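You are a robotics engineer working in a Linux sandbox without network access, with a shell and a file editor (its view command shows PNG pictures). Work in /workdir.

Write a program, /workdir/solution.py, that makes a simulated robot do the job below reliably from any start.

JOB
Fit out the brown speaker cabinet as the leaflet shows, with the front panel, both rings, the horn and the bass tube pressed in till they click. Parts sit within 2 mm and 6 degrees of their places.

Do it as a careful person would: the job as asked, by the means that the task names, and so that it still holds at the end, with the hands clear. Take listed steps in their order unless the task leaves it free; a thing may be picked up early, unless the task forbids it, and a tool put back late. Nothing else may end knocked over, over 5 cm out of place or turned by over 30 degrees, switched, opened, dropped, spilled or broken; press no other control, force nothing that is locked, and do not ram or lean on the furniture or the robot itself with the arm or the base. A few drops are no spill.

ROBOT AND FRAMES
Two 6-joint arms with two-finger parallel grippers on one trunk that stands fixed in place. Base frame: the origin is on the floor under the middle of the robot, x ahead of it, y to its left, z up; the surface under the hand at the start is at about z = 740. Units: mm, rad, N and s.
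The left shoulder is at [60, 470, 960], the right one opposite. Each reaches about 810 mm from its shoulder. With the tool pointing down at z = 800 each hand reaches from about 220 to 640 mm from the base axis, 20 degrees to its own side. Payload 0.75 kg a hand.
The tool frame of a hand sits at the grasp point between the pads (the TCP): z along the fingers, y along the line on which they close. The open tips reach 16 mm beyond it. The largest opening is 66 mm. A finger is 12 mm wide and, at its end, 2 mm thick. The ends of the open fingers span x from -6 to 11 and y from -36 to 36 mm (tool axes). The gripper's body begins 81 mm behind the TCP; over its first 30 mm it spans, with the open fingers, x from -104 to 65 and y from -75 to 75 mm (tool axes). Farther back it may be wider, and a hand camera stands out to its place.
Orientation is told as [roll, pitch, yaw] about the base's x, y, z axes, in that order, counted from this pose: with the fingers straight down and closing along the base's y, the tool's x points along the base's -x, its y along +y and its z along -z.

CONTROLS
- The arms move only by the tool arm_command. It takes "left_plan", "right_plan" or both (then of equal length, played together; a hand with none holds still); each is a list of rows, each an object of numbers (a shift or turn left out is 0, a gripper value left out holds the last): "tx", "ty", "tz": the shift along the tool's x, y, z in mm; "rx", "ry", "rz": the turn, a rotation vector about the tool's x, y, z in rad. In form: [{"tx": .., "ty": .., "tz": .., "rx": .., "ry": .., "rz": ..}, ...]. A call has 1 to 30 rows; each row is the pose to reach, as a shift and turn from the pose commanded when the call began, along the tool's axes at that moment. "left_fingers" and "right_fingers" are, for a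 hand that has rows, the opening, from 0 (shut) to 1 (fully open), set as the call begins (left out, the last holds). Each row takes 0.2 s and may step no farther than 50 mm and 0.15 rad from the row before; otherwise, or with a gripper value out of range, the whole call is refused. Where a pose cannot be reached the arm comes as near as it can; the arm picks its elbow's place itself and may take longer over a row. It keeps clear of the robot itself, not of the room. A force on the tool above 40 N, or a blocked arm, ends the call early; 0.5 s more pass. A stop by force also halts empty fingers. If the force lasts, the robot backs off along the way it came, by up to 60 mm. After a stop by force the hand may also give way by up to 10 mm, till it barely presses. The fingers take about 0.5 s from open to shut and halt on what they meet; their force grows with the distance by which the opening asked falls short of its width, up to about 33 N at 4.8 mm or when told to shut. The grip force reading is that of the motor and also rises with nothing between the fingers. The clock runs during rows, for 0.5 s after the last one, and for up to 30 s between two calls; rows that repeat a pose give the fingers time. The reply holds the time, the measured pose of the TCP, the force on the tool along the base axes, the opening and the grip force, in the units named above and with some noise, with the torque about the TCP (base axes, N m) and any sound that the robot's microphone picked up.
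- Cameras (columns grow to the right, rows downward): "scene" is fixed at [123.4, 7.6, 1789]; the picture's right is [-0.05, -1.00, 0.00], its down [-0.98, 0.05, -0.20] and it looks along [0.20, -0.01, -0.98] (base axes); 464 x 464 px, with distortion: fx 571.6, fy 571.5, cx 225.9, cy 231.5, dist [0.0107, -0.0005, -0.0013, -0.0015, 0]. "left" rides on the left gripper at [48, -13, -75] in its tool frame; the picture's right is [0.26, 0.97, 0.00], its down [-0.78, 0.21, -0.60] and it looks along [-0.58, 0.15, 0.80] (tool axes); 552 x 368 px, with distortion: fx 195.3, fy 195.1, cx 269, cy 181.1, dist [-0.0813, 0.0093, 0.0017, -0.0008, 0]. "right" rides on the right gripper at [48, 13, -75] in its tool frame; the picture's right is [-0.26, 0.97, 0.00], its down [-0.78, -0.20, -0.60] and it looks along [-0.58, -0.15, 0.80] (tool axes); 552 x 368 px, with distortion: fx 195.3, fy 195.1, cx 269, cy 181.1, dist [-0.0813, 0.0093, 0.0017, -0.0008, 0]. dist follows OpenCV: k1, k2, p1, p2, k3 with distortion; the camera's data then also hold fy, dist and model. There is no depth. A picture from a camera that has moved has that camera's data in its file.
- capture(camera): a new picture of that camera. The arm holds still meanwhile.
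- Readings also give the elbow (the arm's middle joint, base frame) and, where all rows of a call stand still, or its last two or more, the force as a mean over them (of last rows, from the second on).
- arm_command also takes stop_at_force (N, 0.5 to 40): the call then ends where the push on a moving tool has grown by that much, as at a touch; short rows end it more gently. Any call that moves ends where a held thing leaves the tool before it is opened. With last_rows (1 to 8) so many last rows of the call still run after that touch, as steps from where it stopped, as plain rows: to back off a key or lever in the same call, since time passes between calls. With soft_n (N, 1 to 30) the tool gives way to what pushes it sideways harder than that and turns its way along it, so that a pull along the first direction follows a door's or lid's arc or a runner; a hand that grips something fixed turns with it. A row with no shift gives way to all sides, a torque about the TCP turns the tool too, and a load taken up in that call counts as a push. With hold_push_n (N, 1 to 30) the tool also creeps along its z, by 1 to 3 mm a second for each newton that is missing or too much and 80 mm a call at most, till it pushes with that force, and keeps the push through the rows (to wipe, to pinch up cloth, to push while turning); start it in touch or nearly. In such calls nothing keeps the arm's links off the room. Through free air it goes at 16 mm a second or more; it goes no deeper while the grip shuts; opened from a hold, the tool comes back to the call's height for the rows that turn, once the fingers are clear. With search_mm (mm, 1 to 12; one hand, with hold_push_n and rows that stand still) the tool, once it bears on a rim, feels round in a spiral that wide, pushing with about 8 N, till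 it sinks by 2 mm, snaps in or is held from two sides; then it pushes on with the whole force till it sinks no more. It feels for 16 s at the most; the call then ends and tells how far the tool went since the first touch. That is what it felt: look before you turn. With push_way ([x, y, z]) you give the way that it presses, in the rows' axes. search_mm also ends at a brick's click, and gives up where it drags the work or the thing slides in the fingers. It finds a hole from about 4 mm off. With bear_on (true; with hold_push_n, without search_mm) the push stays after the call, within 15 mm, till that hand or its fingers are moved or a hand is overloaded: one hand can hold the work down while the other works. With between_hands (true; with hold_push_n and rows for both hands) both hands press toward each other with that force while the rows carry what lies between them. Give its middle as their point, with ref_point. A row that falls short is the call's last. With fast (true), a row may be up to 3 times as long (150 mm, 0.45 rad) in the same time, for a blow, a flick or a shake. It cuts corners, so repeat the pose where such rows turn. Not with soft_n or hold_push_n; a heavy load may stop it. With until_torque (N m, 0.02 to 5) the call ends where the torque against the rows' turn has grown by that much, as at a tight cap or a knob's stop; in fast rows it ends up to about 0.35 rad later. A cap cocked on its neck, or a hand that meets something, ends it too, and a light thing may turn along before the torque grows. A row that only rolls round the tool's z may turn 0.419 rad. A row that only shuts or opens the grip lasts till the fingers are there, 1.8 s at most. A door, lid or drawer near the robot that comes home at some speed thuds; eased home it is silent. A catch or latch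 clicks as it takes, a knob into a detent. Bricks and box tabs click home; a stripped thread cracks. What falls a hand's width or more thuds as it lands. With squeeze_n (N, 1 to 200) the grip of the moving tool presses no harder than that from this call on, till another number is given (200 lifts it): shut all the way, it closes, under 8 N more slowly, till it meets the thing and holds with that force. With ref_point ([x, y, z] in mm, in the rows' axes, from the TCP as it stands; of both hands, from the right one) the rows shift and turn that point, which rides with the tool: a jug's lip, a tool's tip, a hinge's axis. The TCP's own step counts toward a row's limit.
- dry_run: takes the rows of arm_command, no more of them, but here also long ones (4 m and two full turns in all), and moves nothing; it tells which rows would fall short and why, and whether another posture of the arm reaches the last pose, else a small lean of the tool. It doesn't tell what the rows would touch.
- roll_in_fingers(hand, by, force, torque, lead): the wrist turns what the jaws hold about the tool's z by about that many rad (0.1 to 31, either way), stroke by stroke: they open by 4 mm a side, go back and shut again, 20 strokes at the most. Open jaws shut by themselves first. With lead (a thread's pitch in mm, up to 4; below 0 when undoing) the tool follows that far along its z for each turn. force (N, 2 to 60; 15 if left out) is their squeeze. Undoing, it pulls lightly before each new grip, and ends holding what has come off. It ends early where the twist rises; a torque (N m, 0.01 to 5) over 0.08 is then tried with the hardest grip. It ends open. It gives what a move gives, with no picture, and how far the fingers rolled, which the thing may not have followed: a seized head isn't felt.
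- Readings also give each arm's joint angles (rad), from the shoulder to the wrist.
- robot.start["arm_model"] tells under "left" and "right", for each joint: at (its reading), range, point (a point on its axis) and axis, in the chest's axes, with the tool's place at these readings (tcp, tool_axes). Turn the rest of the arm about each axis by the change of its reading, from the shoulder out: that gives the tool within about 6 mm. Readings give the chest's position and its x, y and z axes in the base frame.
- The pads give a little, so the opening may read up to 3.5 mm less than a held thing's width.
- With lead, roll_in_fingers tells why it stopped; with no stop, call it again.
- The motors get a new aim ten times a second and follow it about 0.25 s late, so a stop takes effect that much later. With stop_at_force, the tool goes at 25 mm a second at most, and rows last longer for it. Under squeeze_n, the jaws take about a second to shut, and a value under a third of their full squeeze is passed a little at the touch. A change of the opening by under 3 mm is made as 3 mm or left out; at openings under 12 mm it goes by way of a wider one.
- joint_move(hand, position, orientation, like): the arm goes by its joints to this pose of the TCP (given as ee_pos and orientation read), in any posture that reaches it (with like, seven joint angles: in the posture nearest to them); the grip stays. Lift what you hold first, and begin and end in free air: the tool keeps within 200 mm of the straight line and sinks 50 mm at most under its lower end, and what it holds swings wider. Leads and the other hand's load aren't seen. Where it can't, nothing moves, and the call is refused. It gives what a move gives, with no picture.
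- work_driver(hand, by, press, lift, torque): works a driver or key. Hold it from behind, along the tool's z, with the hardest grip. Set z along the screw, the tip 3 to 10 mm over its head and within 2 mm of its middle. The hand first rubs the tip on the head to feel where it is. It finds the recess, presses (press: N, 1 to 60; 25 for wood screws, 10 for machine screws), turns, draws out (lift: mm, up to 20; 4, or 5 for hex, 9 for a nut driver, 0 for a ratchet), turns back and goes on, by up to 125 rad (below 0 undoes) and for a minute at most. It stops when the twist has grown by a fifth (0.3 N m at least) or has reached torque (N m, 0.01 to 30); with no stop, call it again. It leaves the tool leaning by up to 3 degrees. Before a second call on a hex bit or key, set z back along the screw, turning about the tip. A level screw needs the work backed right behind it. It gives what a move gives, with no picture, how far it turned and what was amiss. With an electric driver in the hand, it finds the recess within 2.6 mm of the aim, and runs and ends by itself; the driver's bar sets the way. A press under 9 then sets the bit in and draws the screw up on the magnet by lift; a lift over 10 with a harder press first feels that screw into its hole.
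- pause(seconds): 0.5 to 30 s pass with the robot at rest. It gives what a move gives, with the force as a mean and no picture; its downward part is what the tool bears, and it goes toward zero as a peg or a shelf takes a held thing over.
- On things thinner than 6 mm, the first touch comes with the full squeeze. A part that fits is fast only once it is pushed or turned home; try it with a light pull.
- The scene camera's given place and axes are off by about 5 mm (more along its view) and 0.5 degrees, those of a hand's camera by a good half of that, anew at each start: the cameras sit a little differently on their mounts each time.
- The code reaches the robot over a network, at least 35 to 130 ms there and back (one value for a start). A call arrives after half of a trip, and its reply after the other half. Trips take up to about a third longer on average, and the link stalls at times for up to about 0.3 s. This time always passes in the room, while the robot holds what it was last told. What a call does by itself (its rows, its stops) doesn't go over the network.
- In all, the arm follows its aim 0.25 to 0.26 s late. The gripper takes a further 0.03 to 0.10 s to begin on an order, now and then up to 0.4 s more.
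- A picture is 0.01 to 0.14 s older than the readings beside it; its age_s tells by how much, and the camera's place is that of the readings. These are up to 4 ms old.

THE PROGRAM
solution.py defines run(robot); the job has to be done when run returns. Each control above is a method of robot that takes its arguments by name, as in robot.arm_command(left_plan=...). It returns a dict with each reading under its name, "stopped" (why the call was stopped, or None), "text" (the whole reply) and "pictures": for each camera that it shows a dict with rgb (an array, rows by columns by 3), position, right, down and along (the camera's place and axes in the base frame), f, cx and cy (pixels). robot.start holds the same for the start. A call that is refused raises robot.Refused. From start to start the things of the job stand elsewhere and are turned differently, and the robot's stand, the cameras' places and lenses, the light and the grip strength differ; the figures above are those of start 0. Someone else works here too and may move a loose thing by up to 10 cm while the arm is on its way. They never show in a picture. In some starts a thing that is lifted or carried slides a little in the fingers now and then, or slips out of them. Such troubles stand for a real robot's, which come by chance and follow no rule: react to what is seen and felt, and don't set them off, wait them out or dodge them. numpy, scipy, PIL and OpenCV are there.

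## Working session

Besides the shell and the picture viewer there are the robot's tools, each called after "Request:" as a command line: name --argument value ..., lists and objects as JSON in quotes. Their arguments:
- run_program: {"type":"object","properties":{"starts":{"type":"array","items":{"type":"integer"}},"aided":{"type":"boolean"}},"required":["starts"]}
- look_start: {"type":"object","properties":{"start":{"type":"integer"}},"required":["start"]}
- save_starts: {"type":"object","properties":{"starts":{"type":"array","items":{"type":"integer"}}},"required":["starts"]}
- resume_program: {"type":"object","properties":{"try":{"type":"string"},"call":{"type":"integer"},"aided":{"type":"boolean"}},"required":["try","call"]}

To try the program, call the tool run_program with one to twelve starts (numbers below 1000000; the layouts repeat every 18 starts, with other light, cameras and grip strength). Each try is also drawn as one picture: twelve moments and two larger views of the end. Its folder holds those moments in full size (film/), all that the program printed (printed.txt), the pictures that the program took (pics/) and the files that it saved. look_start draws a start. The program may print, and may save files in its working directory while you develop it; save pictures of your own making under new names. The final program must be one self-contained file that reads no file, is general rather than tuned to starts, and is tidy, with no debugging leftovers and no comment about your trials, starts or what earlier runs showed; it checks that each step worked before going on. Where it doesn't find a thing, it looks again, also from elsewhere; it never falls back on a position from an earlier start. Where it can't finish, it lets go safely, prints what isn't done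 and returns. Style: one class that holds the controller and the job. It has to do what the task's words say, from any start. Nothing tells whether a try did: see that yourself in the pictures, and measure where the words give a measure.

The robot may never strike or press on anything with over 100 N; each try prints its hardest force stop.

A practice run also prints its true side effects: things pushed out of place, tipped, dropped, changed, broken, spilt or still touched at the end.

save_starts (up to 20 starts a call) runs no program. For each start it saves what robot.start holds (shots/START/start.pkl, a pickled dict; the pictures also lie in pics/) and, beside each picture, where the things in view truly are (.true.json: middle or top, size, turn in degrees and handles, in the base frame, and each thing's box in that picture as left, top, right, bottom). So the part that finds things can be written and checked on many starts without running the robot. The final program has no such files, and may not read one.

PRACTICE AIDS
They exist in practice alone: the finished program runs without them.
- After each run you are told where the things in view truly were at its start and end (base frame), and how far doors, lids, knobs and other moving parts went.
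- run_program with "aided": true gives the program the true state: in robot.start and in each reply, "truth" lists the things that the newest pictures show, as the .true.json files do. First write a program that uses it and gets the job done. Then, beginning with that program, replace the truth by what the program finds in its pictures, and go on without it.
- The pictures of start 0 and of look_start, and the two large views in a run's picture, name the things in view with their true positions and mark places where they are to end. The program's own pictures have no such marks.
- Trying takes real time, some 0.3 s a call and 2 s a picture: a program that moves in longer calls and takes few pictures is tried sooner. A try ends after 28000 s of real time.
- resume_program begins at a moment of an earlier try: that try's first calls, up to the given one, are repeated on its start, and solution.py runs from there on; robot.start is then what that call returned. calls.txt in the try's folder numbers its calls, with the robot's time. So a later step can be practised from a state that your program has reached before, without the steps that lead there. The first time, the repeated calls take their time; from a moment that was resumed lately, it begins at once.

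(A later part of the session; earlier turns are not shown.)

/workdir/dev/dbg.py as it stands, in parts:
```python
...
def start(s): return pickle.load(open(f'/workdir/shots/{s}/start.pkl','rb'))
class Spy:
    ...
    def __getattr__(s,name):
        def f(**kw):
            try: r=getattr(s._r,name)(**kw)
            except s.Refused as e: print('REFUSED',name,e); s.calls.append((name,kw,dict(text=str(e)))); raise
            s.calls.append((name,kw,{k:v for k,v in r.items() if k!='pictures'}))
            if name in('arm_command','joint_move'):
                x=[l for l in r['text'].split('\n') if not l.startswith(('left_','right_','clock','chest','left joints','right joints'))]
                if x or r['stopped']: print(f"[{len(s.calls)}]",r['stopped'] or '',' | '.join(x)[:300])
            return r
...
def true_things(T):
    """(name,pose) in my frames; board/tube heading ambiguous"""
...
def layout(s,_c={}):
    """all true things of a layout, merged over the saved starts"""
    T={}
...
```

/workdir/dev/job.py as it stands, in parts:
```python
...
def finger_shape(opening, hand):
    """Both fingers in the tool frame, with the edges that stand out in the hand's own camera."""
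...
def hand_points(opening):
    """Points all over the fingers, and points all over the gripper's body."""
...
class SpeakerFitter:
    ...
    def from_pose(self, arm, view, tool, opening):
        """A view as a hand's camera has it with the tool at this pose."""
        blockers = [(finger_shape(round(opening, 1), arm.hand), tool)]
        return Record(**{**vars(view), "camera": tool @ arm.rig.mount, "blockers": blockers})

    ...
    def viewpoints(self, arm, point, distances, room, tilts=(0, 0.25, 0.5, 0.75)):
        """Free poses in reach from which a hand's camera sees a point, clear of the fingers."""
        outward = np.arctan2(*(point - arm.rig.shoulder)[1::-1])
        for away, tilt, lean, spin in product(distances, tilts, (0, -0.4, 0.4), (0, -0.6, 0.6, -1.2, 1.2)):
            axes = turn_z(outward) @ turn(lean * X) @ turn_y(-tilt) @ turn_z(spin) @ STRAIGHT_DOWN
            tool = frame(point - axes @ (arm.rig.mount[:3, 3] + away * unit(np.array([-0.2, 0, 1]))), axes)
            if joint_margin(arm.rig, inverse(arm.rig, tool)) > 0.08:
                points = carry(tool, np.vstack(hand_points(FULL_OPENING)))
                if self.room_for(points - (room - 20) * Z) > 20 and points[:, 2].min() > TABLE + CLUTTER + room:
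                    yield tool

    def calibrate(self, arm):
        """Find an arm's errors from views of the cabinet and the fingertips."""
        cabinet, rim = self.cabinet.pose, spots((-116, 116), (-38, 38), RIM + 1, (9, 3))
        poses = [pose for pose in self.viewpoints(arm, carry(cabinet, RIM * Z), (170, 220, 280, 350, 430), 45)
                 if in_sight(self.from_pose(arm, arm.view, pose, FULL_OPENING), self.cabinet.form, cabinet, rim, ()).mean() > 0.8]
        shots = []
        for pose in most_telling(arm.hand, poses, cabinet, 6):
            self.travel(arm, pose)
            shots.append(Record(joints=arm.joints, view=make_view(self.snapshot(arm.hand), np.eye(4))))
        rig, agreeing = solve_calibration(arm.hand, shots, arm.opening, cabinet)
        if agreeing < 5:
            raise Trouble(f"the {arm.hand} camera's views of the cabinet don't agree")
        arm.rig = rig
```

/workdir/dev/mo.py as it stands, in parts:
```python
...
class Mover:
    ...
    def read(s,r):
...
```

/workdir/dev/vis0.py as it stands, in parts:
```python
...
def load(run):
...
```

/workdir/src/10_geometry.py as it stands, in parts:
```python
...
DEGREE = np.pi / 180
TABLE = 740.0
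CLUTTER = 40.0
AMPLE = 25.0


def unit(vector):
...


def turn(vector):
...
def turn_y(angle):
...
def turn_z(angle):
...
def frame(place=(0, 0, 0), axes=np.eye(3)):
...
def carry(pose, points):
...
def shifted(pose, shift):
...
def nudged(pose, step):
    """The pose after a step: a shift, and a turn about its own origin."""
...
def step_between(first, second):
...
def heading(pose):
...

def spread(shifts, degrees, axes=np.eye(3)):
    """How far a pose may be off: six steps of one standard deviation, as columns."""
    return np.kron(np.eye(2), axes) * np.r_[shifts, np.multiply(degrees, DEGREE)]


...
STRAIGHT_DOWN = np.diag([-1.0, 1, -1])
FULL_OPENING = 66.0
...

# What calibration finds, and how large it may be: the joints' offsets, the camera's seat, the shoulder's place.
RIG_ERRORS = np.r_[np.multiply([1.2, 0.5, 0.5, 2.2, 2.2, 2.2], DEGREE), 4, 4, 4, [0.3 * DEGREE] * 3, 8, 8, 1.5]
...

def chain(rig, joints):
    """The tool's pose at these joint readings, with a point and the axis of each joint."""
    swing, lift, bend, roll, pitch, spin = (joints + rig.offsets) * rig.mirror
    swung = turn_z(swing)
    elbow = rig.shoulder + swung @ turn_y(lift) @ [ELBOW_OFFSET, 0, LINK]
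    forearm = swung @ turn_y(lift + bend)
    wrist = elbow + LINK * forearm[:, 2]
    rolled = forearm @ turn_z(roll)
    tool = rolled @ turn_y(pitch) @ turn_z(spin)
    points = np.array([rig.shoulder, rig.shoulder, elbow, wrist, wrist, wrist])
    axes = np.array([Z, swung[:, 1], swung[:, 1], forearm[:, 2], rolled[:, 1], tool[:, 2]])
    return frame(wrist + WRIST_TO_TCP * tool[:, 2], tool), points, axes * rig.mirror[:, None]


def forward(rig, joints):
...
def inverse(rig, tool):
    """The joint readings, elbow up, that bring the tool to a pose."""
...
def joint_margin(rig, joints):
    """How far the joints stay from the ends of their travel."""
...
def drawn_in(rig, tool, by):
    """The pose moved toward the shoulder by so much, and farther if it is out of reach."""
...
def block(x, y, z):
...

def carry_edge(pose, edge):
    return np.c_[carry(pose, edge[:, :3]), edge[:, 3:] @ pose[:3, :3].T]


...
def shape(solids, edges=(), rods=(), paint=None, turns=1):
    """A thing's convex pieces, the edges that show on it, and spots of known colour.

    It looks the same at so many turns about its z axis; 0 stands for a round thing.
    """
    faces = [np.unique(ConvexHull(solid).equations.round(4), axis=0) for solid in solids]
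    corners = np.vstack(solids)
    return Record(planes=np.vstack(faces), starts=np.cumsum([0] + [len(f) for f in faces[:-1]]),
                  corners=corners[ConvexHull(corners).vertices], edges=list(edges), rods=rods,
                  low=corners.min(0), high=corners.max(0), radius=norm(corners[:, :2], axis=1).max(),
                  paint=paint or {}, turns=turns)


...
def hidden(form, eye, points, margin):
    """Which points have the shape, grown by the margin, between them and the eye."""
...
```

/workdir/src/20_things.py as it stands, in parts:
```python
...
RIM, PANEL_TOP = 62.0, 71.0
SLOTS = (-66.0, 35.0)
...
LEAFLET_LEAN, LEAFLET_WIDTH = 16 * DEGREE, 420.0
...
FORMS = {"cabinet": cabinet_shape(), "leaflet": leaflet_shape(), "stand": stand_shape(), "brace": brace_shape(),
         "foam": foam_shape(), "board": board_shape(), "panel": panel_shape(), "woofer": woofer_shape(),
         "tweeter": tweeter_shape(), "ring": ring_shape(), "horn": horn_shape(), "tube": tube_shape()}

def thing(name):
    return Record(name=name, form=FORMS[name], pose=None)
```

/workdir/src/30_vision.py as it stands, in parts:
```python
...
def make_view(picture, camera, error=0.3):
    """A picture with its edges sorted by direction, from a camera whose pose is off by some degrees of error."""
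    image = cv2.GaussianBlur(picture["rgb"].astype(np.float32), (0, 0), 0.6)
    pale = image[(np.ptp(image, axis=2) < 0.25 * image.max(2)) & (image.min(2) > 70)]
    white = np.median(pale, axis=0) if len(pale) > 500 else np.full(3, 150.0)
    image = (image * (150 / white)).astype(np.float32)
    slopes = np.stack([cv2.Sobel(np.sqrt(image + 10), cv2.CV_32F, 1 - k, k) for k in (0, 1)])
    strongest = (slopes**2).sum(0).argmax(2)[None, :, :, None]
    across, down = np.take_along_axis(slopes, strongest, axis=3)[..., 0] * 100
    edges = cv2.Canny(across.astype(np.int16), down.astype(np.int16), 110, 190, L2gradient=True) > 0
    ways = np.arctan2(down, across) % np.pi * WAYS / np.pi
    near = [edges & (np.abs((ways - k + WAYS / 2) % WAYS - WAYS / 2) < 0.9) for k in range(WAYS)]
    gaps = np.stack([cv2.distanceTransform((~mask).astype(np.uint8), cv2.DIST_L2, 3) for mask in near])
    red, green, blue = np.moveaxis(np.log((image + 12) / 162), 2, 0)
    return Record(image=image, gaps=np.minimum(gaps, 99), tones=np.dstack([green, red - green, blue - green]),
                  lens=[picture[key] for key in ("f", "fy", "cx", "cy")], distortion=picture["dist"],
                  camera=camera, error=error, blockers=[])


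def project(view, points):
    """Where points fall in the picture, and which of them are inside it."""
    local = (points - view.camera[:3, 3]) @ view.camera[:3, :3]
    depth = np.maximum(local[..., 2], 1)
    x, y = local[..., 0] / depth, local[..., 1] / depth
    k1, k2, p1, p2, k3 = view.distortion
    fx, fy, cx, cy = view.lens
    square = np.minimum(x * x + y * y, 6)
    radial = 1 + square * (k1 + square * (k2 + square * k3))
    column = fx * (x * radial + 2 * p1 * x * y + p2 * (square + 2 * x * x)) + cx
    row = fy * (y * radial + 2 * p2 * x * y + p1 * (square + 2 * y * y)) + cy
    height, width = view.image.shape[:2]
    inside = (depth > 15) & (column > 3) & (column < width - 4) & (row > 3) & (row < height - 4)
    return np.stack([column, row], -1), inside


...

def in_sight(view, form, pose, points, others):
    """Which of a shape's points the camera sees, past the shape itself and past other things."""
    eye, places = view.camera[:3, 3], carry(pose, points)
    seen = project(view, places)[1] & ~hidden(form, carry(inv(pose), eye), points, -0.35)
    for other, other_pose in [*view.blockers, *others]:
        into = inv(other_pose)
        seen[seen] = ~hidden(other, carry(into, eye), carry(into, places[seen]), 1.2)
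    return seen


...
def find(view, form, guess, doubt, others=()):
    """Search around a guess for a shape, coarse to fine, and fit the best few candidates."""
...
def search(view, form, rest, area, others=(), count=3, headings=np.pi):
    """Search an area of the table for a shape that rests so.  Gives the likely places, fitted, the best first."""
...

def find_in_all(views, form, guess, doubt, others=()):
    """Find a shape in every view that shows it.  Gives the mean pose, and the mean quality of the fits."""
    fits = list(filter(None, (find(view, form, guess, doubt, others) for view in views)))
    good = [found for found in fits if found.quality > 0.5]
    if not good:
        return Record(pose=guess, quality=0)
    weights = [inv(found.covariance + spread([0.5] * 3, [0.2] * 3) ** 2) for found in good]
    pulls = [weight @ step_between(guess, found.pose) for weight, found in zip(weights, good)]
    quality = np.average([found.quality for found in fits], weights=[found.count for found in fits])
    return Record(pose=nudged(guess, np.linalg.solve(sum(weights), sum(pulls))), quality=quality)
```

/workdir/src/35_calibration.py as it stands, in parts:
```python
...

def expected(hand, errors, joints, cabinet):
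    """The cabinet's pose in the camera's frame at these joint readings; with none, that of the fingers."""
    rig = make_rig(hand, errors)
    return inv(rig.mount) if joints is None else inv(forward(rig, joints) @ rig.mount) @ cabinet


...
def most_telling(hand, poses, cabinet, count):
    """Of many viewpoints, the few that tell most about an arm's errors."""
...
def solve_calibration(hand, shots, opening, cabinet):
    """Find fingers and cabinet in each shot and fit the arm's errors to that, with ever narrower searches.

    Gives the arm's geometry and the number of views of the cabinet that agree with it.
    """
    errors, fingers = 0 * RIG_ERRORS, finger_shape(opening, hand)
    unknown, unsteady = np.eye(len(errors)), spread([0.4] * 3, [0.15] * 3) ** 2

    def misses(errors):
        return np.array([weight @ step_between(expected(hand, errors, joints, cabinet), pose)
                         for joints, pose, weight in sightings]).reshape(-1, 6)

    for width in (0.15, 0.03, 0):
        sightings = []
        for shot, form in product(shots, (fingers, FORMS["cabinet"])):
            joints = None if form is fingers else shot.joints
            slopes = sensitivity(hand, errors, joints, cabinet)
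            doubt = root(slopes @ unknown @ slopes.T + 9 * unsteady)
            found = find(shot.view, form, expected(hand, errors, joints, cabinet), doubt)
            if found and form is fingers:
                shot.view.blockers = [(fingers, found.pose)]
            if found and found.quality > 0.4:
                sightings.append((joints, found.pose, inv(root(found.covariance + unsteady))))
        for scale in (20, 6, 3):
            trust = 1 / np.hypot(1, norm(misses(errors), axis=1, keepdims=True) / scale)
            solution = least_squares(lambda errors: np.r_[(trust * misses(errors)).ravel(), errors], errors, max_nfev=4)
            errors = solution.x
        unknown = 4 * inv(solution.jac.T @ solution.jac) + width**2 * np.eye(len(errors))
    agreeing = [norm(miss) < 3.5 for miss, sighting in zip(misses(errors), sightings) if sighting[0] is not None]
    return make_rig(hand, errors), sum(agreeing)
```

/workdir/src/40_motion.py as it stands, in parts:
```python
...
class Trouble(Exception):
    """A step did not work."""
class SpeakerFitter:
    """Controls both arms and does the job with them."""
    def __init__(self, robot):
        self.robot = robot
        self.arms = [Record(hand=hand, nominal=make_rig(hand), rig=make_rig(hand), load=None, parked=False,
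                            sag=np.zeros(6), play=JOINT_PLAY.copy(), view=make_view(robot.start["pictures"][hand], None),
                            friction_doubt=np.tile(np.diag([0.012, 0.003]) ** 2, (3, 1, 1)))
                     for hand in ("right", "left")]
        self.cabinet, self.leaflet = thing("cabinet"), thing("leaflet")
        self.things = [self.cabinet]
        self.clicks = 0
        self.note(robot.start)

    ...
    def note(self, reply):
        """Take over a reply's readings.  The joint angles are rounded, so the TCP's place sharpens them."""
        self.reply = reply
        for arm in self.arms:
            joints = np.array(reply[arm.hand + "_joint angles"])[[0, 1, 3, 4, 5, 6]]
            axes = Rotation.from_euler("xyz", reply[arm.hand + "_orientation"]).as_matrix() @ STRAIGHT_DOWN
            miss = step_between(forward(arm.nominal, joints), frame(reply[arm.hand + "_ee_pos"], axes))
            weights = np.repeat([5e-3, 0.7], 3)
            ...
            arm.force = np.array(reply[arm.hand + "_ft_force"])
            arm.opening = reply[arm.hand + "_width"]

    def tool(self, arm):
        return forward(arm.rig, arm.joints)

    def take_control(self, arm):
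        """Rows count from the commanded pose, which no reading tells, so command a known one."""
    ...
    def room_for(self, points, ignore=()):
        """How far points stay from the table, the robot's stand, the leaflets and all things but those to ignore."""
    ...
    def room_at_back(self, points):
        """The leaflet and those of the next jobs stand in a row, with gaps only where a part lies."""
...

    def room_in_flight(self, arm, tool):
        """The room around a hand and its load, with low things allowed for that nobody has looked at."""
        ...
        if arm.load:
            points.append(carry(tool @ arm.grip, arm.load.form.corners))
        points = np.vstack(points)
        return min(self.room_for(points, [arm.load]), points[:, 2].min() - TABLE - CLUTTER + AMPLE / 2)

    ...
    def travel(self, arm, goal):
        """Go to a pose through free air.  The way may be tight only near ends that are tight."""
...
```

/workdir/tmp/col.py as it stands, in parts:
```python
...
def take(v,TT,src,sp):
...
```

```bash
cd /workdir; python - <<'E'
s=open('src/10_geometry.py').read()
a=s.index('# What calibration finds'); b=s.index('def chain(')
s=s[:a]+'''# What calibration finds, and how large it may be: the offsets of all joints but the first, the camera's seat,
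# the shoulder's height, and the place and heading of the cabinet that serves as the mark.
RIG_ERRORS = np.r_[np.multiply([0.5, 0.5, 2.2, 2.2, 2.2], DEGREE), 4, 4, 4, [0.3 * DEGREE] * 3, 1.5, 20, 20, 4 * DEGREE]


def make_rig(hand, errors=0 * RIG_ERRORS):
    """An arm's geometry, with its errors given as shares of their usual sizes."""
    side, errors = 1 if hand == "right" else -1, errors * RIG_ERRORS
    axes = [[-0.256 * side, -0.776, -0.577], [0.967, -0.205 * side, -0.153 * side], [0, -0.597, 0.802]]
    mount = frame([48, 13 * side, -75], Rotation.from_matrix(axes).as_matrix())
    return Record(mirror=np.array([side, 1, 1, side, 1, side]), offsets=np.r_[0, errors[:5]],
                  mount=nudged(mount, errors[5:11]), shoulder=np.array([60, -470 * side, 960 + errors[11]]))


'''+s[b:]
s=s.replace('''def spread(''','''def levelled(pose, rest=np.eye(4)):
    """The nearest pose in which a thing that rests so is on the table."""
    base = pose @ inv(rest)
    return frame([*base[:2, 3], TABLE], turn_z(heading(base))) @ rest


def around(pose, reach):
    return [(middle - reach, middle + reach) for middle in pose[:2, 3]]


def spread(''')
s=s.replace('''                  paint=paint or {}, turns=turns)
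''','''                  paint=paint or {}, turns=turns, solids=solids)


def merged(*members):
    """One shape made of several, each given with its pose."""
    solids, edges, rods, paint = [], [], [], {}
    for form, pose in members:
        solids += [carry(pose, solid) for solid in form.solids]
        edges += [carry_edge(pose, edge) for edge in form.edges]
        rods += [(carry(pose, ends), radius) for ends, radius in form.rods]
        for colour, points in form.paint.items():
            paint[colour] = np.vstack([*paint.get(colour, []), carry(pose, points)])
    return shape(solids, edges, rods, paint, members[0][0].turns)


def footprint(form, pose):
    return cv2.convexHull(carry(pose, form.corners)[:, :2].astype(np.float32))[:, 0]
''')
s=s.replace('''def carry_edge(pose, edge):''','''def carry_edge(pose, edge):''')
open('src/10_geometry.py','w').write(s)

s=open('src/20_things.py').read()
a=s.index('def thing(name)')
s=s[:a]+'''IN_STAND = [frame((x, 0, 5)) for x in (-24, 24)]
FORMS["rack"] = merged(*((FORMS["brace"], pose) for pose in IN_STAND), (FORMS["stand"], frame()))

# How a thing may rest, where that is not just upright on the table.
RESTS = {"tube": [frame((0, 0, 13.6), turn_y(84 * DEGREE)) @ frame((0, 0, -22))], "brace": [frame(5 * Z), frame()]}

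# The leaflet's steps: which part goes where in the cabinet.
STEPS = (("brace", SLOTS[0], 8.1), ("brace", SLOTS[1], 8.1), ("foam", 71.5, 8.1), ("board", -15, 10),
         ("panel", 0, 55.3), ("tweeter", 14, 59.25), ("woofer", -37, 47.6), ("woofer", 65, 47.6),
         ("horn", 14, PANEL_TOP), ("ring", -37, PANEL_TOP), ("ring", 65, PANEL_TOP), ("tube", -86, 34.7))


def thing(name, pose=None):
    return Record(name=name, form=FORMS[name], pose=pose, rest=RESTS.get(name, [frame()])[0])


'''
open('src/20_things.py','w').write(s)

s=open('src/35_calibration.py').read()
s=s.replace('''def expected(hand, errors, joints, cabinet):''','''def corrected(cabinet, errors):
    x, y, angle = (errors * RIG_ERRORS)[-3:]
    return nudged(cabinet, np.array([x, y, 0, 0, 0, angle]))


def expected(hand, errors, joints, cabinet):''')
s=s.replace("inv(forward(rig, joints) @ rig.mount) @ cabinet","inv(forward(rig, joints) @ rig.mount) @ corrected(cabinet, errors)")
s=s.replace('''    Gives the arm's geometry and the number of views of the cabinet that agree with it.''','''    Gives the arm's geometry, the cabinet's pose and the number of views of it that agree with them.''')
s=s.replace('''    for width in (0.15, 0.03, 0):
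        sightings = []
        for shot, form in product(shots, (fingers, FORMS["cabinet"])):''','''    for used, caution, width in ((shots[:1], 1, 0.1), (shots, 4, 0.15), (shots, 4, 0.03), (shots, 4, 0)):
        sightings = []
        for shot, form in product(used, (fingers, FORMS["cabinet"])):''')
s=s.replace("unknown = 4 * inv(","unknown = caution * inv(").replace("return make_rig(hand, errors), sum(agreeing)","return make_rig(hand, errors), corrected(cabinet, errors), sum(agreeing)")
open('src/35_calibration.py','w').write(s)
E
cat > src/25_grasps.py <<'E'
# ---------------------------------------------------------------- grasps

FINGERTIP = np.array([3.0, 0, 16])
TILTS = range(-36, 37, 6)


def grasps(points, beyond, width, spins, tilts=TILTS, spare=(14, 7), squeeze=200):
    """Ways to take a part, as poses of the tool in the part's frame.

    The pads meet it at a point, with the tips so far beyond that.  The tool is spun about the part's upright
    and tilted about the line on which the fingers close.  They open wider by the spares to take it and to let go.
    """
    taking, leaving = (min(width + extra, FULL_OPENING) for extra in spare)
    return [Record(tool=frame(point, turn_z(spin * DEGREE) @ turn_y(tilt * DEGREE) @ STRAIGHT_DOWN)
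                   @ frame(beyond * Z - FINGERTIP), width=width, taking=taking, leaving=leaving, squeeze=squeeze,
                   cost=0.04 * norm(np.subtract(point, points[0])))
            for point, spin, tilt in product(points, spins, tilts)]


GRASPS = {
    "brace": grasps([(0, 0, 41), (0, 10, 41), (0, -10, 41)], 6, 6, [90], spare=(14, 9)),
    "foam": grasps([(0, 0, 31.5), (0, 10, 31.5), (0, -10, 31.5)], 4, 38, [90], spare=(14, 3), squeeze=6),
    "board": grasps([(8, 0, 19)], 4, 23, [45, 90, 135, -45, -90, -135], spare=(9, 7)),
    "panel": grasps([(0, 0, 12.5)], 4, 59, [0, 180], range(-24, 25, 6)),
    "tweeter": grasps([(0, 0, 15)], 4, 31.6, [0]),
    "woofer": grasps([(0, 0, 26.5)], 4, 51.7, [0]),
    "horn": grasps([(0, 0, 9)], 5, 38.6, [0]),
    "ring": grasps([(0, 0, 7)], 4, 58.6, [0]),
    "tube": grasps([(0, 0, 40)], 5, 31.7, [0], [-84, -66, -58, -50, -42, -34, 0, 34, 42, 50, 58, 66, 84]),
}

# How far above its place a part may be let go.
DROPS = {"tweeter": 4, "woofer": 4, "tube": 7, "foam": 2}

# The heights above its place at which a part is lined up anew before it goes on down.
HALTS = {"brace": (57, 46.5), "foam": (57, 4), "board": (55, 4), "panel": (9.5,), "tweeter": (14.5,),
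         "woofer": (26,), "horn": (9,), "ring": (9,), "tube": (39,)}


def alike(form, pose):
    """All the poses in which a shape looks as it does in this one."""
    count = form.turns or 24
    return [pose @ frame(axes=turn_z(2 * np.pi * k / count)) for k in range(count)]


def strain(rig, tool, rise):
    """How awkward it is for an arm to be at a pose and so far above it."""
    joints = inverse(rig, tool)
    margin = joint_margin(rig, joints)
    if margin > 0.02:
        margin = min(margin, joint_margin(rig, inverse(rig, shifted(tool, rise * Z))))
    return 4 * np.arccos(-tool[2, 2].clip(-1, 1)) ** 2 + 0.1 / margin + 0.05 * joints[5] ** 2 if margin > 0.02 else np.inf


E
cat > src/50_sight.py <<'E'
    # ------------------------------------------------------------ looking

    def snapshot(self, arm):
        return make_view(self.robot.capture(camera=arm.hand)["pictures"][arm.hand], np.eye(4))

    def from_pose(self, arm, view, tool, opening):
        """A view as a hand's camera has it with the tool at this pose."""
        blockers = [(finger_shape(round(opening, 1), arm.hand), tool)]
        return Record(**{**vars(view), "camera": tool @ arm.rig.mount, "blockers": blockers,
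                         "error": 0.3 if arm.calibrated else 3})

    def look(self, arm):
        return self.from_pose(arm, self.snapshot(arm), self.tool(arm), arm.opening)

    def others(self, item):
        return [(other.form, other.pose) for other in self.things if other is not item and other.pose is not None]

    def viewpoints(self, arm, point, distances, room, tilts=(0, 0.25, 0.5, 0.75)):
        """Free poses in reach from which a hand's camera sees a point, clear of the fingers."""
        outward = np.arctan2(*(point - arm.rig.shoulder)[1::-1])
        for away, tilt, lean, spin in product(distances, tilts, (0, -0.4, 0.4), (0, -0.6, 0.6, -1.2, 1.2)):
            axes = turn_z(outward) @ turn(lean * X) @ turn_y(-tilt) @ turn_z(spin) @ STRAIGHT_DOWN
            tool = frame(point - axes @ (arm.rig.mount[:3, 3] + away * unit(np.array([-0.2, 0, 1]))), axes)
            if joint_margin(arm.rig, inverse(arm.rig, tool)) > 0.08:
                if self.room_in_flight(arm, shifted(tool, (room - 20) * (X / 2 - Z))) > 20:
                    yield tool

    def shown(self, arm, tool, points, item=None):
        """Which points the camera would see from a pose, past the fingers and all things but one."""
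        view = self.from_pose(arm, arm.view, tool, arm.opening)
        return unhidden(view, points, self.others(item))

    # ------------------------------------------------------------ calibrating

    def first_sight(self, arm):
        """Look over the table from high up till cabinet and leaflet are found.  Gives the cabinet's pose and a shot."""
        side = np.sign(arm.rig.shoulder[1])
        for aside, x, spin in product((130, 10, 250), (340, 390), (-0.2, -0.6, 0.2)):
            pose = drawn_in(arm.rig, frame([x, aside * side, 1020], turn_z(spin * side) @ STRAIGHT_DOWN), 0)
            self.travel(arm, pose)
            shot = Record(joints=arm.joints, view=self.snapshot(arm))
            view = self.from_pose(arm, shot.view, self.tool(arm), arm.opening)
            if self.leaflet.pose is None:
                found = search(view, self.leaflet.form, frame(), ((400, 900), WORKPLACE[1]), headings=0.25)
                self.leaflet.pose = levelled(found[0].pose) if found and found[0].quality > 0.62 else None
            found = search(view, self.cabinet.form, frame(), WORKPLACE)
            if found and found[0].quality > 0.58 and self.leaflet.pose is not None:
                return levelled(found[0].pose), shot
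        raise Trouble(f"the {arm.hand} camera finds no cabinet with its leaflet")

    def calibrate(self, arm):
        """Find an arm's errors from views of the cabinet and the fingertips.  Gives those views."""
        first = not any(other.calibrated for other in self.arms)
        cabinet, shot = self.first_sight(arm)
        if first or norm((cabinet - self.cabinet.pose)[:3, 3]) > 45:
            self.cabinet.pose = cabinet
        rim = carry(cabinet, spots((-116, 116), (-38, 38), RIM + 1, (9, 3)))
        poses = [pose for pose in self.viewpoints(arm, rim.mean(0), (170, 220, 280, 350, 430), 30)
                 if self.shown(arm, pose, rim, self.cabinet).mean() > 0.8]
        shots = [shot]
        for pose in most_telling(arm.hand, poses, cabinet, 6):
            self.travel(arm, pose)
            shots.append(Record(joints=arm.joints, view=self.snapshot(arm)))
        rig, cabinet, agreeing = solve_calibration(arm.hand, shots, arm.opening, cabinet)
        if agreeing < 6:
            raise Trouble(f"the {arm.hand} camera's views of the cabinet don't agree")

        def views():
            return [self.from_pose(arm, shot.view, forward(rig, shot.joints), arm.opening) for shot in shots]

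        arm.rig, arm.calibrated = rig, True
        leaflet = find_in_all(views(), self.leaflet.form, self.leaflet.pose, spread([20, 20, 1], [0.3, 0.3, 3]),
                              [(self.cabinet.form, cabinet)])
        if first:
            self.leaflet.pose = levelled(leaflet.pose)
        else:
            # Both arms must agree on where things are: by the cabinet, unless the leaflet shows that it was moved.
            move, by_leaflet = levelled(self.cabinet.pose) @ inv(cabinet), self.leaflet.pose @ inv(levelled(leaflet.pose))
            if leaflet.quality > 0.6 and norm(((move - by_leaflet) @ cabinet)[:3, 3]) > 12:
                move = by_leaflet
            rig.shoulder, cabinet = carry(move, rig.shoulder), move @ cabinet
            rig.offsets[0] += heading(move) * rig.mirror[0]
        self.cabinet.pose = cabinet
        return views()

    # ------------------------------------------------------------ finding things

    def sweep(self, arm, area, away=270):
        """Views that together show as much of an area as this arm can see from near by."""
        cells = block(*(np.arange(*span, 30) for span in area), [TABLE + 20])
        cells = cells[[self.room_at_back(cell[None]) > 0 or self.beside_leaflet(cell) for cell in cells]]
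        aims = block(*(np.linspace(*span, int(np.ptp(span) / 130) + 3)[1:-1] for span in area), [TABLE])
        poses = [pose for aim in aims for pose in self.viewpoints(arm, aim, [away], 30, (0, 0.35))]
        shown = []
        for pose in poses:
            rays = cells - carry(pose, arm.rig.mount[:3, 3])
            shown.append(self.shown(arm, pose, cells) & (norm(rays, axis=1) < 1.5 * away) & (unit(rays)[:, 2] < -0.65))
        views, unseen = [], np.ones(len(cells), bool)
        while poses and len(views) < 4:
            best = np.argmax((shown & unseen).sum(1))
            if (shown[best] & unseen).mean() < 0.04:
                break
            unseen &= ~shown[best]
            self.travel(arm, poses[best])
            views.append(self.look(arm))
        return views

    def seek(self, item, views, area, witnesses=()):
        """Search views for a thing, at places that no other thing takes.  Tells whether it was found."""
        others, tried, best = self.others(item), [], Record(quality=0.56, pose=None)
        taken = [footprint(other.form, other.pose) for other in self.things if other is not item
                 and other.pose is not None and {item.name, other.name} != {"brace", "stand"}]
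        for view, rest in product(views, RESTS.get(item.name, [frame()])):
            for found in search(view, item.form, rest, area, others):
                middle = footprint(item.form, found.pose).mean(0).tolist()
                if (found.quality < 0.56 or any(cv2.pointPolygonTest(place, middle, True) > -5 for place in taken)
                        or any(norm(step_between(pose, found.pose) * np.repeat([1, 30], 3)) < 4 for pose in tried)):
                    continue
                tried.append(found.pose)
                found = find_in_all([*views, *witnesses], item.form, found.pose, resting_doubt(item, 2.5), others)
                if found.quality > best.quality:
                    best = Record(quality=found.quality, pose=found.pose, rest=rest)
        if best.pose is not None:
            item.pose, item.rest = levelled(best.pose, best.rest), best.rest
        return best.pose is not None

    def find_again(self, item, last=None):
        """Search for a thing around where it was, then over the whole table, from ever other places."""
        areas = [] if last is None else [(around(last, 140), 220)]
        for area, away in [*areas, (WORKPLACE, 300), *((area, 170) for area, _ in areas), (WORKPLACE, 220)]:
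            for arm in sorted(self.arms, key=lambda arm: abs(arm.rig.shoulder[1] - np.mean(area[1]))):
                if self.seek(item, self.sweep(arm, area, away), area):
                    return
        raise Trouble(f"the {item.name} can't be found")

    def survey(self):
        """Calibrate both arms and find everything that the job needs."""
        views, witnesses = [], []
        for arm in self.arms:
            self.take_control(arm)
        for arm in self.arms:
            witnesses += self.keep_trying(4, self.calibrate, arm)
            x, y = self.cabinet.pose[:2, 3]
            views += self.sweep(arm, ((x - 160, x + 210), sorted((y, y + 400 * np.sign(arm.rig.shoulder[1])))))
        names = ("panel", "rack", "foam", "board", "woofer", "woofer", "ring", "ring", "horn", "tweeter", "tube")
        items = [thing(name) for name in names]
        self.things += items
        for item in [item for item in items if not self.seek(item, views, WORKPLACE, witnesses)]:
            self.find_again(item)
        rack = items[1]
        self.things = [item for item in self.things if item is not rack] + [thing("stand", rack.pose)]
        self.things += [thing("brace", rack.pose @ pose) for pose in IN_STAND]
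        places = np.array([item.pose[:2, 3] for item in self.things])
        self.ground = np.c_[places.min(0), places.max(0)]

    def sight(self, view, item, slack):
        """Refine the pose of a thing that rests on the table.  Tells whether it is there."""
        found = find(view, item.form, levelled(item.pose, item.rest), resting_doubt(item, slack), self.others(item))
        if found and found.quality > 0.5:
            item.pose = found.pose
        return bool(found and found.quality > 0.5)

    def review(self, arm, view, place, but=()):
        """Check the things near a place, for someone may have moved one."""
        for item in self.things:
            if item is arm.load or item.pose is None or any(item is other for other in but):
                continue
            points = carry(item.pose, item.form.corners)
            if norm(points - place, axis=1).min() < 130 and unhidden(view, points, self.others(item)).mean() > 0.6:
                if not self.sight(view, item, 3):
                    self.seek(item, [view], around(item.pose, 130))

    def sight_load(self, arm, view):
        """See how the part sits in the fingers."""
        part, tool = arm.load, self.tool(arm)
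        doubt = spread([2, 0.5, 2], [1.5, 4, 1.5], tool[:3, :3])
        if not part.form.turns:
            doubt[3:] -= np.outer(part.pose[:3, 2], part.pose[:3, 2] @ doubt[3:])
        found = find(view, part.form, part.pose, doubt, self.others(part))
        if not found or found.quality < 0.45:
            raise Trouble(f"the {part.name} isn't seen in the fingers")
        part.pose, arm.grip = found.pose, inv(tool) @ found.pose

E
cat > src/60_plan.py <<'E'
    # ------------------------------------------------------------ planning

    def crowding(self, tool, opening, part, drop):
        """How tight it is for the hand at a pose; it may stay higher by the drop."""
        fingers, body = hand_points(round(opening))
        room = self.room_for(carry(tool, body), [part]) - 8
        if room < 1 or self.room_for(carry(tool, fingers[fingers[:, 2] > 12]) + drop * Z, [part]) < 0.5:
            return np.inf
        room = min(room, self.room_for(carry(tool, fingers[fingers[:, 2] <= 12]) + drop * Z, [part]))
        return 4 / min(room, 8) if room > 1 else np.inf

    def best_hold(self, arm, part, pose, grasp, opening, rise=25, drop=0):
        """The cheapest way to have a part at a pose in this grasp: the cost, and the pose as turned for it."""
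        best = np.inf, None
        poses = alike(part.form, pose)
        costs = [strain(arm.rig, turned @ grasp.tool, rise) for turned in poses]
        for k in np.argsort(costs):
            if costs[k] + 0.5 >= best[0]:
                break
            cost = costs[k] + self.crowding(poses[k] @ grasp.tool, opening, part, drop)
            if cost < best[0]:
                best = cost, poses[k]
        return best

    def holds(self, part, pose, seated):
        """Each arm and grasp with which a part can be taken from a pose, or seated there."""
        holds = []
        for arm, grasp in product(self.arms, GRASPS[part.name]):
            needs = (grasp.leaving, HALTS[part.name][0] + 15, DROPS.get(part.name, 0)) if seated else (grasp.taking,)
            cost, turned = self.best_hold(arm, part, pose, grasp, *needs)
            if cost < np.inf:
                holds.append(Record(arm=arm, grasp=grasp, cost=(cost + grasp.cost) * (1.5 if seated else 1), pose=turned))
        return sorted(holds, key=lambda hold: hold.cost)

    def free_spots(self, part):
        """Poses in which a part can rest on the table among the others, each with the room around it."""
        free, corner = np.ones((600, 400), np.uint8), np.array([0, -600])
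        for form, pose in self.others(part):
            cv2.fillConvexPoly(free, ((footprint(form, pose) - corner) / 2).round().astype(np.int32), 0)
        room = 2 * cv2.distanceTransform(free, cv2.DIST_L2, 3)
        rest = RESTS.get(part.name, [frame()])[-1]
        turns = part.form.turns if abs(rest[2, 2]) > 0.9 else 1
        places = block(*(np.arange(*span, 12) for span in self.ground), [TABLE])
        for angle in np.arange(0, 360 / turns if turns else 1, 22.5) * DEGREE:
            pose = frame(axes=turn_z(angle)) @ rest
            rim = footprint(part.form, pose)
            rim = np.vstack([rim, (rim + np.roll(rim, 1, 0)) / 2, rim / 2])
            columns, rows = ((places[:, None, :2] + rim - corner) / 2).round().astype(int).T
            for place, spare in zip(places, room[rows.clip(0, 599), columns.clip(0, 399)].min(0)):
                if spare > 7:
                    yield shifted(pose, place), spare

    def best_match(self, part, pose, holds, taking):
        """Of these holds, the one that is cheapest when it has to serve at another pose as well."""
        best = Record(cost=np.inf)
        for hold in holds:
            if hold.cost + 0.8 >= best.cost:
                break
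            cost, turned = self.best_hold(hold.arm, part, pose, hold.grasp, hold.grasp.taking if taking else hold.grasp.leaving)
            if hold.cost + cost < best.cost:
                best = Record(arm=hold.arm, grasp=hold.grasp, cost=hold.cost + cost, source=hold.pose, target=turned)
        return best

    def plan(self, part, seat):
        """The next carry for a part: to its seat, or to a spot from which an arm can bring it there."""
        takes, seats = self.holds(part, part.pose, False), self.holds(part, self.cabinet.pose @ seat, True)
        best = min((Record(arm=take.arm, grasp=take.grasp, cost=take.cost + put.cost, source=take.pose, target=put.pose,
                           seated=True) for take, put in product(takes, seats)
                    if take.arm is put.arm and take.grasp is put.grasp),
                   key=lambda option: option.cost, default=Record(cost=np.inf))
        if takes and seats and best.cost > takes[0].cost + seats[0].cost + DETOUR:
            shoulders = np.array([takes[0].arm.rig.shoulder, seats[0].arm.rig.shoulder])
            spots = [(pose, 15 / min(room, 30), max(norm(shoulders - pose[:3, 3], axis=1).max(), 590) / 60)
                     for pose, room in self.free_spots(part)]
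            tried = []
            for pose, cost, _ in sorted(spots, key=lambda spot: spot[1] + spot[2]):
                if len(tried) > (40 if best.cost < np.inf else 200):
                    break
                if all(norm(step_between(pose, other) * np.repeat([1, 70], 3)) > 25 for other in tried):
                    tried.append(pose)
                    onward = self.best_match(part, pose, seats, True).cost + cost + DETOUR - 2
                    first = self.best_match(part, pose, takes, False) if onward < best.cost else Record(cost=np.inf)
                    if first.cost + onward < best.cost:
                        best = Record(**{**vars(first), "cost": first.cost + onward, "seated": False})
        return best

E
python - <<'E'
s=open('/workdir/src/30_vision.py').read()
s=s.replace('''def in_sight(view, form, pose, points, others):
    """Which of a shape's points the camera sees, past the shape itself and past other things."""
    eye, places = view.camera[:3, 3], carry(pose, points)
    seen = project(view, places)[1] & ~hidden(form, carry(inv(pose), eye), points, -0.35)
    for other, other_pose in [*view.blockers, *others]:
        into = inv(other_pose)
        seen[seen] = ~hidden(other, carry(into, eye), carry(into, places[seen]), 1.2)
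    return seen
''','''def unhidden(view, points, others):
    """Which points the camera sees, past the fingers and past other things."""
    seen, eye = project(view, points)[1], view.camera[:3, 3]
    for form, pose in [*view.blockers, *others]:
        rays = unit(points - eye)
        close = seen & (norm(np.cross(rays, pose[:3, 3] - eye), axis=1) < form.size + 2)
        if close.any():
            into = inv(pose)
            seen[close] = ~hidden(form, carry(into, eye), carry(into, points[close]), 1.2)
    return seen


def in_sight(view, form, pose, points, others):
    """Which of a shape's points the camera sees, past the shape itself too."""
    seen = unhidden(view, carry(pose, points), others)
    seen[seen] = ~hidden(form, carry(inv(pose), view.camera[:3, 3]), points[seen], -0.35)
    return seen
''').replace('''        rays = unit(points - eye)
''','').replace('''view.camera[:3, 3]
    for form, pose in [*view.blockers''','''view.camera[:3, 3]
    rays = unit(points - eye)
    for form, pose in [*view.blockers''')
s=s.replace('''def find_in_all(''','''def resting_doubt(item, slack):
    """How far a thing on the table may be off, if its place is known within the slack."""
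    round_about_upright = not item.form.turns and abs(item.rest[2, 2]) > 0.9
    return spread([slack, slack, 1.5], [0.4, 0.4, 0 if round_about_upright else 40 * slack / item.form.radius + 0.5])


def find_in_all(''')
open('/workdir/src/30_vision.py','w').write(s)
s=open('/workdir/src/10_geometry.py').read()
s=s.replace("paint=paint or {}, turns=turns, solids=solids)","size=norm(corners, axis=1).max(), paint=paint or {}, turns=turns, solids=solids)")
s=s.replace("AMPLE = 25.0\n","AMPLE = 25.0\nWORKPLACE = (220, 720), (-540, 420)\n")
open('/workdir/src/10_geometry.py','w').write(s)
s=open('/workdir/src/25_grasps.py').read()
s=s.replace("TILTS = range(-36, 37, 6)\n","TILTS = range(-36, 37, 6)\nDETOUR = 7.0\n")
open('/workdir/src/25_grasps.py','w').write(s)
s=open('/workdir/src/40_motion.py').read()
s=s.replace("load=None, parked=False,","load=None, parked=False,\n                            calibrated=False,")
s=s.replace('''            arm.opening = reply[arm.hand + "_width"]
''','''            arm.opening = reply[arm.hand + "_width"]
            if arm.load:
                arm.load.pose = self.tool(arm) @ arm.grip
''')
s=s.replace('''        points = np.vstack(points)
        return min(self.room_for''','''        points = np.vstack(points) + (not arm.calibrated) * 20 * (X - Z)
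        return min(self.room_for''')
s=s.replace('''    def room_in_flight(''','''    def beside_leaflet(self, point):
        depth, across, _ = carry(inv(self.leaflet.pose), point)
        return abs(across) > LEAFLET_WIDTH / 2 and depth < 90

    def room_in_flight(''')
open('/workdir/src/40_motion.py','w').write(s)
E
sh dev/build.sh; cd dev; cat > t_plan.py <<'E'
from dbg import *
import sys
from multiprocessing import Pool
class Fake: pass
def make(s):
    r=Fake(); r.start=start(s); d=SpeakerFitter(r); T=true_things(layout(s)); D=dict(T)
    d.cabinet.pose=D['cabinet']; d.leaflet.pose=D.get('leaflet',frame([D['cabinet'][0,3]+150,D['cabinet'][1,3],740]))
    d.things+=[thing(n,p) for n,p in T if n not in('cabinet','leaflet')]
    P=np.array([t.pose[:2,3] for t in d.things]); d.ground=np.c_[P.min(0),P.max(0)]
    for a in d.arms: a.calibrated=True
    return d
def job(s):
    d=make(s); out=[]
    for name,u,z in STEPS:
        seat=frame((u,0,z)); t0=time.time(); parts=[t for t in d.things if t.name==name]
        plans=[d.plan(p,seat) for p in parts]; k=np.argmin([p.cost for p in plans]); part,p=parts[k],plans[k]; txt=name[:2]
        for leg in range(3):
            if p.cost==np.inf: txt+=' FAIL'; break
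            tl=lambda P: np.arccos(-(P@p.grasp.tool)[2,2].clip(-1,1))/DEGREE
            txt+=f" {p.arm.hand[0]}{tl(p.target):.0f}:{p.cost:.0f}"
            if p.seated: break
            part.pose=p.target; p=d.plan(part,seat)
        d.things=[t for t in d.things if t is not part]; d.cabinet.form=merged((d.cabinet.form,frame()),(part.form,seat)); out.append(txt+(f" ({time.time()-t0:.0f}s)" if time.time()-t0>5 else ''))
    return f"{s:2d} "+'|'.join(out)
if __name__=='__main__':
    with Pool(2) as P:
        for r in P.imap(job,[int(a) for a in sys.argv[1:]] or range(18)): print(r,flush=True)
E
export OMP_NUM_THREADS=1; time python t_plan.py
```

```text
 0 br l0:2|br FAIL|fo FAIL|bo l0:2|pa r6:3|tw r6:3|wo r0:2|wo r18:4|ho l6:2|ri l0:2|ri l12:3|tu l34:9
 1 br r24:5|br FAIL|fo l0:14 r0:7|bo l0:9 r0:2|pa r0:2|tw FAIL|wo r0:2|wo r0:2|ho r12:4|ri r0:2|ri r6:2|tu l0:18 l34:10 (5s)
 2 br l6:2|br l0:10 r6:2|fo l6:18 r0:10|bo l12:5|pa r6:3|tw r0:2|wo r0:2|wo r6:3|ho l18:4|ri l12:3|ri r12:3|tu l42:14
 3 br l6:2|br FAIL|fo FAIL|bo l6:4|pa r6:3|tw r12:3|wo r6:2|wo r18:4|ho l12:3|ri l6:2|ri l24:5|tu l34:10
 4 br l30:7|br FAIL|fo l12:16 r0:7|bo r0:2|pa r0:2|tw r0:2|wo r0:2|wo r6:2|ho r12:5|ri r0:2|ri r0:3|tu l0:16 l34:9
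 5 br l30:7|br l18:16 r24:6|fo FAIL|bo FAIL|pa r12:5|tw r18:3|wo r6:2|wo r24:5|ho l36:13|ri r18:4|ri l6:14 r24:6|tu l42:9
 6 br l12:11 r6:2|br FAIL|fo FAIL|bo l6:11 r6:3|pa FAIL|tw r0:2|wo r0:2|wo r6:2|ho FAIL|ri r0:2|ri r18:5|tu l66:15
 7 br l18:3|br FAIL|fo FAIL|bo FAIL|pa r0:5|tw r30:6|wo r0:2|wo r18:4|ho l24:5|ri l18:4|ri r18:5|tu l42:8
 8 br l18:11 r0:2|br FAIL|fo l18:16 r0:7|bo l0:11 r6:3|pa FAIL|tw r0:2|wo r0:2|wo r24:5|ho FAIL|ri r0:2|ri r6:3|tu l42:11
 9 br l24:12 r0:2|br FAIL|fo l12:19 r0:9|bo r0:3|pa r0:2|tw r0:2|wo r0:2|wo r6:2|ho r24:8|ri r0:2|ri r12:4|tu l50:11
10 br l24:4|br l0:9 r0:2|fo l6:16 r0:8|bo l6:10 r0:2|pa r0:3|tw r0:2|wo r0:2|wo FAIL|ho l30:7|ri r6:2|ri r12:3|tu l15:21 r42:13 (8s)
11 br r24:5|br l12:10 r0:2|fo l6:15 r0:7|bo r0:3|pa r0:2|tw FAIL|wo r0:2|wo r0:2|ho r18:4|ri r0:2|ri r0:2|tu l0:16 r34:8
12 br l36:9|br l36:15 r12:3|fo FAIL|bo FAIL|pa r0:3|tw r12:4|wo r0:2|wo r12:3|ho FAIL|ri r0:3|ri l18:12 r12:3|tu r50:9
13 br l18:3|br FAIL|fo FAIL|bo l0:10 r0:3|pa r6:3|tw r6:2|wo r0:2|wo r18:4|ho l30:6|ri l18:4|ri r18:6|tu r50:10
14 br l18:3|br r30:7|fo l6:18 r0:10|bo l0:11 r12:4|pa r6:5|tw r12:3|wo r0:2|wo r0:2|ho l30:6|ri r6:2|ri r6:3|tu l0:17 l34:9
15 br l18:4|br r30:8|fo l0:15 r0:8|bo FAIL|pa r0:2|tw r12:3|wo r0:2|wo r0:2|ho r18:5|ri r0:2|ri r0:3|tu FAIL (10s)
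16 br l18:4|br l6:14 r24:4|fo FAIL|bo l12:13 r6:4|pa r6:3|tw r12:3|wo r0:2|wo r30:17 r24:4|ho l30:6|ri r12:3|ri l6:12 r18:5|tu l50:10
17 br l18:3|br FAIL|fo FAIL|bo l0:11 r12:4|pa r0:2|tw r0:2|wo r0:2|wo r24:6|ho l24:5|ri r0:2|ri r6:3|tu FAIL (9s)
real	1m46.376s
user	3m11.974s
sys	0m0.507s
```

```bash
cd /workdir/dev; cat > t_why.py <<'E'
from t_plan import *
def why(d,part,pose,seated):
    rows=[]
    for arm,g in product(d.arms,GRASPS[part.name]):
        for P in alike(part.form,pose):
            tool=P@g.tool; st=strain(arm.rig,tool,HALTS[part.name][0]+15 if seated else 25)
            if st==np.inf: continue
            f,b=hand_points(round(g.leaving if seated else g.taking)); dr=DROPS.get(part.name,0)*seated*Z
            pts=[carry(tool,b),carry(tool,f[f[:,2]>12])+dr,carry(tool,f[f[:,2]<=12])+dr]; r=[d.room_for(p,[part]) for p in pts]
            k=np.argmin(np.subtract(r,[9,.5,1])); who=min([(gap(t.form,t.pose,pts[k]),t.name) for t in d.things if t is not part]+[(d.room_at_back(pts[k]),'back'),(pts[k][:,2].min()-740,'table')])[1]
            rows.append((min(np.subtract(r,[9,.5,1])),arm.hand,round(np.arccos(-tool[2,2].clip(-1,1))/DEGREE),np.round(r,1),who))
    rows.sort(key=lambda r:-r[0]); return len(rows),[r[1:] for r in rows[:2]]
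for s,k in ((0,1),(0,2),(1,5),(5,2),(5,3),(6,4),(6,8),(8,8),(10,7),(15,3),(15,11),(17,11),(7,3)):
    d=make(s)
    for name,u,z in STEPS[:k]:
        part=min([t for t in d.things if t.name==name],key=lambda t:t.pose[0,3]); d.things=[t for t in d.things if t is not part]; d.cabinet.form=merged((d.cabinet.form,frame()),(part.form,frame((u,0,z))))
    name,u,z=STEPS[k]; part=[t for t in d.things if t.name==name][0]
    print(s,name,part.pose[:2,3],'leaflet',d.leaflet.pose[:2,3],'\n  take',why(d,part,part.pose,False),'\n  seat',why(d,part,d.cabinet.pose@frame((u,0,z)),True))
E
python t_why.py
```

```text
0 brace [515. 202.] leaflet [555.49  29.38] 
  take (74, [('left', 6, array([ 8.3, 23.8, 25. ]), 'back'), ('left', 6, array([ 8.2, 23.8, 25. ]), 'back')]) 
  seat (71, [('left', 0, array([25. , 16.6, 11.1]), 'cabinet'), ('left', 6, array([25. , 16.2, 10.6]), 'cabinet')])
0 foam [556. 309.] leaflet [555.49  29.38] 
  take (60, [('left', 36, array([25. , 24.7, 25. ]), 'board'), ('left', 30, array([25., 25., 25.]), 'board')]) 
  seat (55, [('left', 6, array([25. ,  7.4,  1. ]), 'cabinet'), ('left', 6, array([25. ,  7.4,  0.8]), 'cabinet')])
1 tweeter [ 582. -308.] leaflet [539.4 -49. ] 
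  take (221, [('right', 36, array([10.2,  7.9, -3.7]), 'back'), ('right', 36, array([ 3.5,  8.2, -3.9]), 'back')]) 
  seat (288, [('right', 0, array([25. ,  3.3,  8.3]), 'cabinet'), ('right', 0, array([25. ,  3.3,  8.3]), 'cabinet')])
5 foam [496. 159.] leaflet [667.4  -8. ] 
  take (67, [('left', 36, array([25. , 19.5, 18.8]), 'board'), ('left', 30, array([25. , 19.3, 18.3]), 'board')]) 
  seat (2, [('right', 36, array([25. ,  7.4, -3.1]), 'cabinet'), ('right', 36, array([25. ,  7.4, -3.6]), 'cabinet')])
5 board [431. 137.] leaflet [667.4  -8. ] 
  take (70, [('left', 0, array([25., 15., 20.]), 'table'), ('left', 0, array([25., 15., 20.]), 'table')]) 
  seat (15, [('right', 12, array([25. , 13.8,  3.1]), 'cabinet'), ('right', 12, array([25. , 13.7,  3.1]), 'cabinet')])
6 panel [ 523. -252.] leaflet [ 645. -159.] 
  take (17, [('right', 6, array([25. ,  7.8, -2. ]), 'cabinet'), ('right', 6, array([25. ,  7.9, -2.1]), 'cabinet')]) 
  seat (15, [('right', 0, array([25. ,  1.8,  6.8]), 'cabinet'), ('right', 0, array([25. ,  1.8,  6.8]), 'cabinet')])
6 horn [606. -17.] leaflet [ 645. -159.] 
  take (0, []) 
  seat (221, [('right', 0, array([25. ,  4. ,  7.2]), 'cabinet'), ('right', 0, array([25. ,  4. ,  7.2]), 'cabinet')])
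8 horn [545. -74.] leaflet [ 600.41 -123.13] 
  take (66, [('right', 12, array([6. , 2.8, 5.8]), 'back'), ('right', 12, array([ 7.1,  2.8, -2.9]), 'cabinet')]) 
  seat (269, [('right', 0, array([25. ,  4. ,  7.2]), 'cabinet'), ('right', 0, array([25. ,  4. ,  7.2]), 'cabinet')])
10 woofer [ 622. -360.] leaflet [566.4 -70. ] 
  take (190, [('right', 36, array([ 2.3, 19.4,  5.3]), 'back'), ('right', 36, array([-4.4, 19.7,  4.8]), 'back')]) 
  seat (181, [('right', 0, array([15.4,  3.2,  8.2]), 'cabinet'), ('right', 0, array([15.7,  3.2,  8.2]), 'cabinet')])
15 board [578. 171.] leaflet [ 551.56 -103.51] 
  take (40, [('left', 0, array([-11.2,  15. ,   8.4]), 'back'), ('left', 12, array([-17.6,  13.8,  17.8]), 'back')]) 
  seat (70, [('right', 0, array([25. , 15. ,  6.4]), 'cabinet'), ('right', 0, array([25. , 15. ,  6.4]), 'cabinet')])
15 tube [436.44 192.48] leaflet [ 551.56 -103.51] 
  take (24, [('left', 0, array([16.3, 10.5, 15.5]), 'back'), ('left', 15, array([25. ,  4.1,  8.3]), 'table')]) 
  seat (301, [('right', 0, array([25. ,  5.8, 10.8]), 'cabinet'), ('right', 0, array([25. ,  5.8,  8.2]), 'cabinet')])
17 tube [413.59 230.67] leaflet [528. -92.] 
  take (98, [('left', 0, array([25. , 10.5, 15.5]), 'table'), ('left', 0, array([25. , 10.5, 15.5]), 'table')]) 
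  seat (306, [('right', 0, array([25. ,  5.8, 10.8]), 'cabinet'), ('right', 0, array([25. ,  5.8,  8.2]), 'cabinet')])
7 board [378. 126.] leaflet [608.49  29.62] 
  take (69, [('left', 0, array([25., 15., 20.]), 'table'), ('left', 0, array([25., 15., 20.]), 'table')]) 
  seat (55, [('right', 0, array([25. , 15. ,  6.4]), 'cabinet'), ('right', 0, array([25. , 15. ,  6.4]), 'cabinet')])
```

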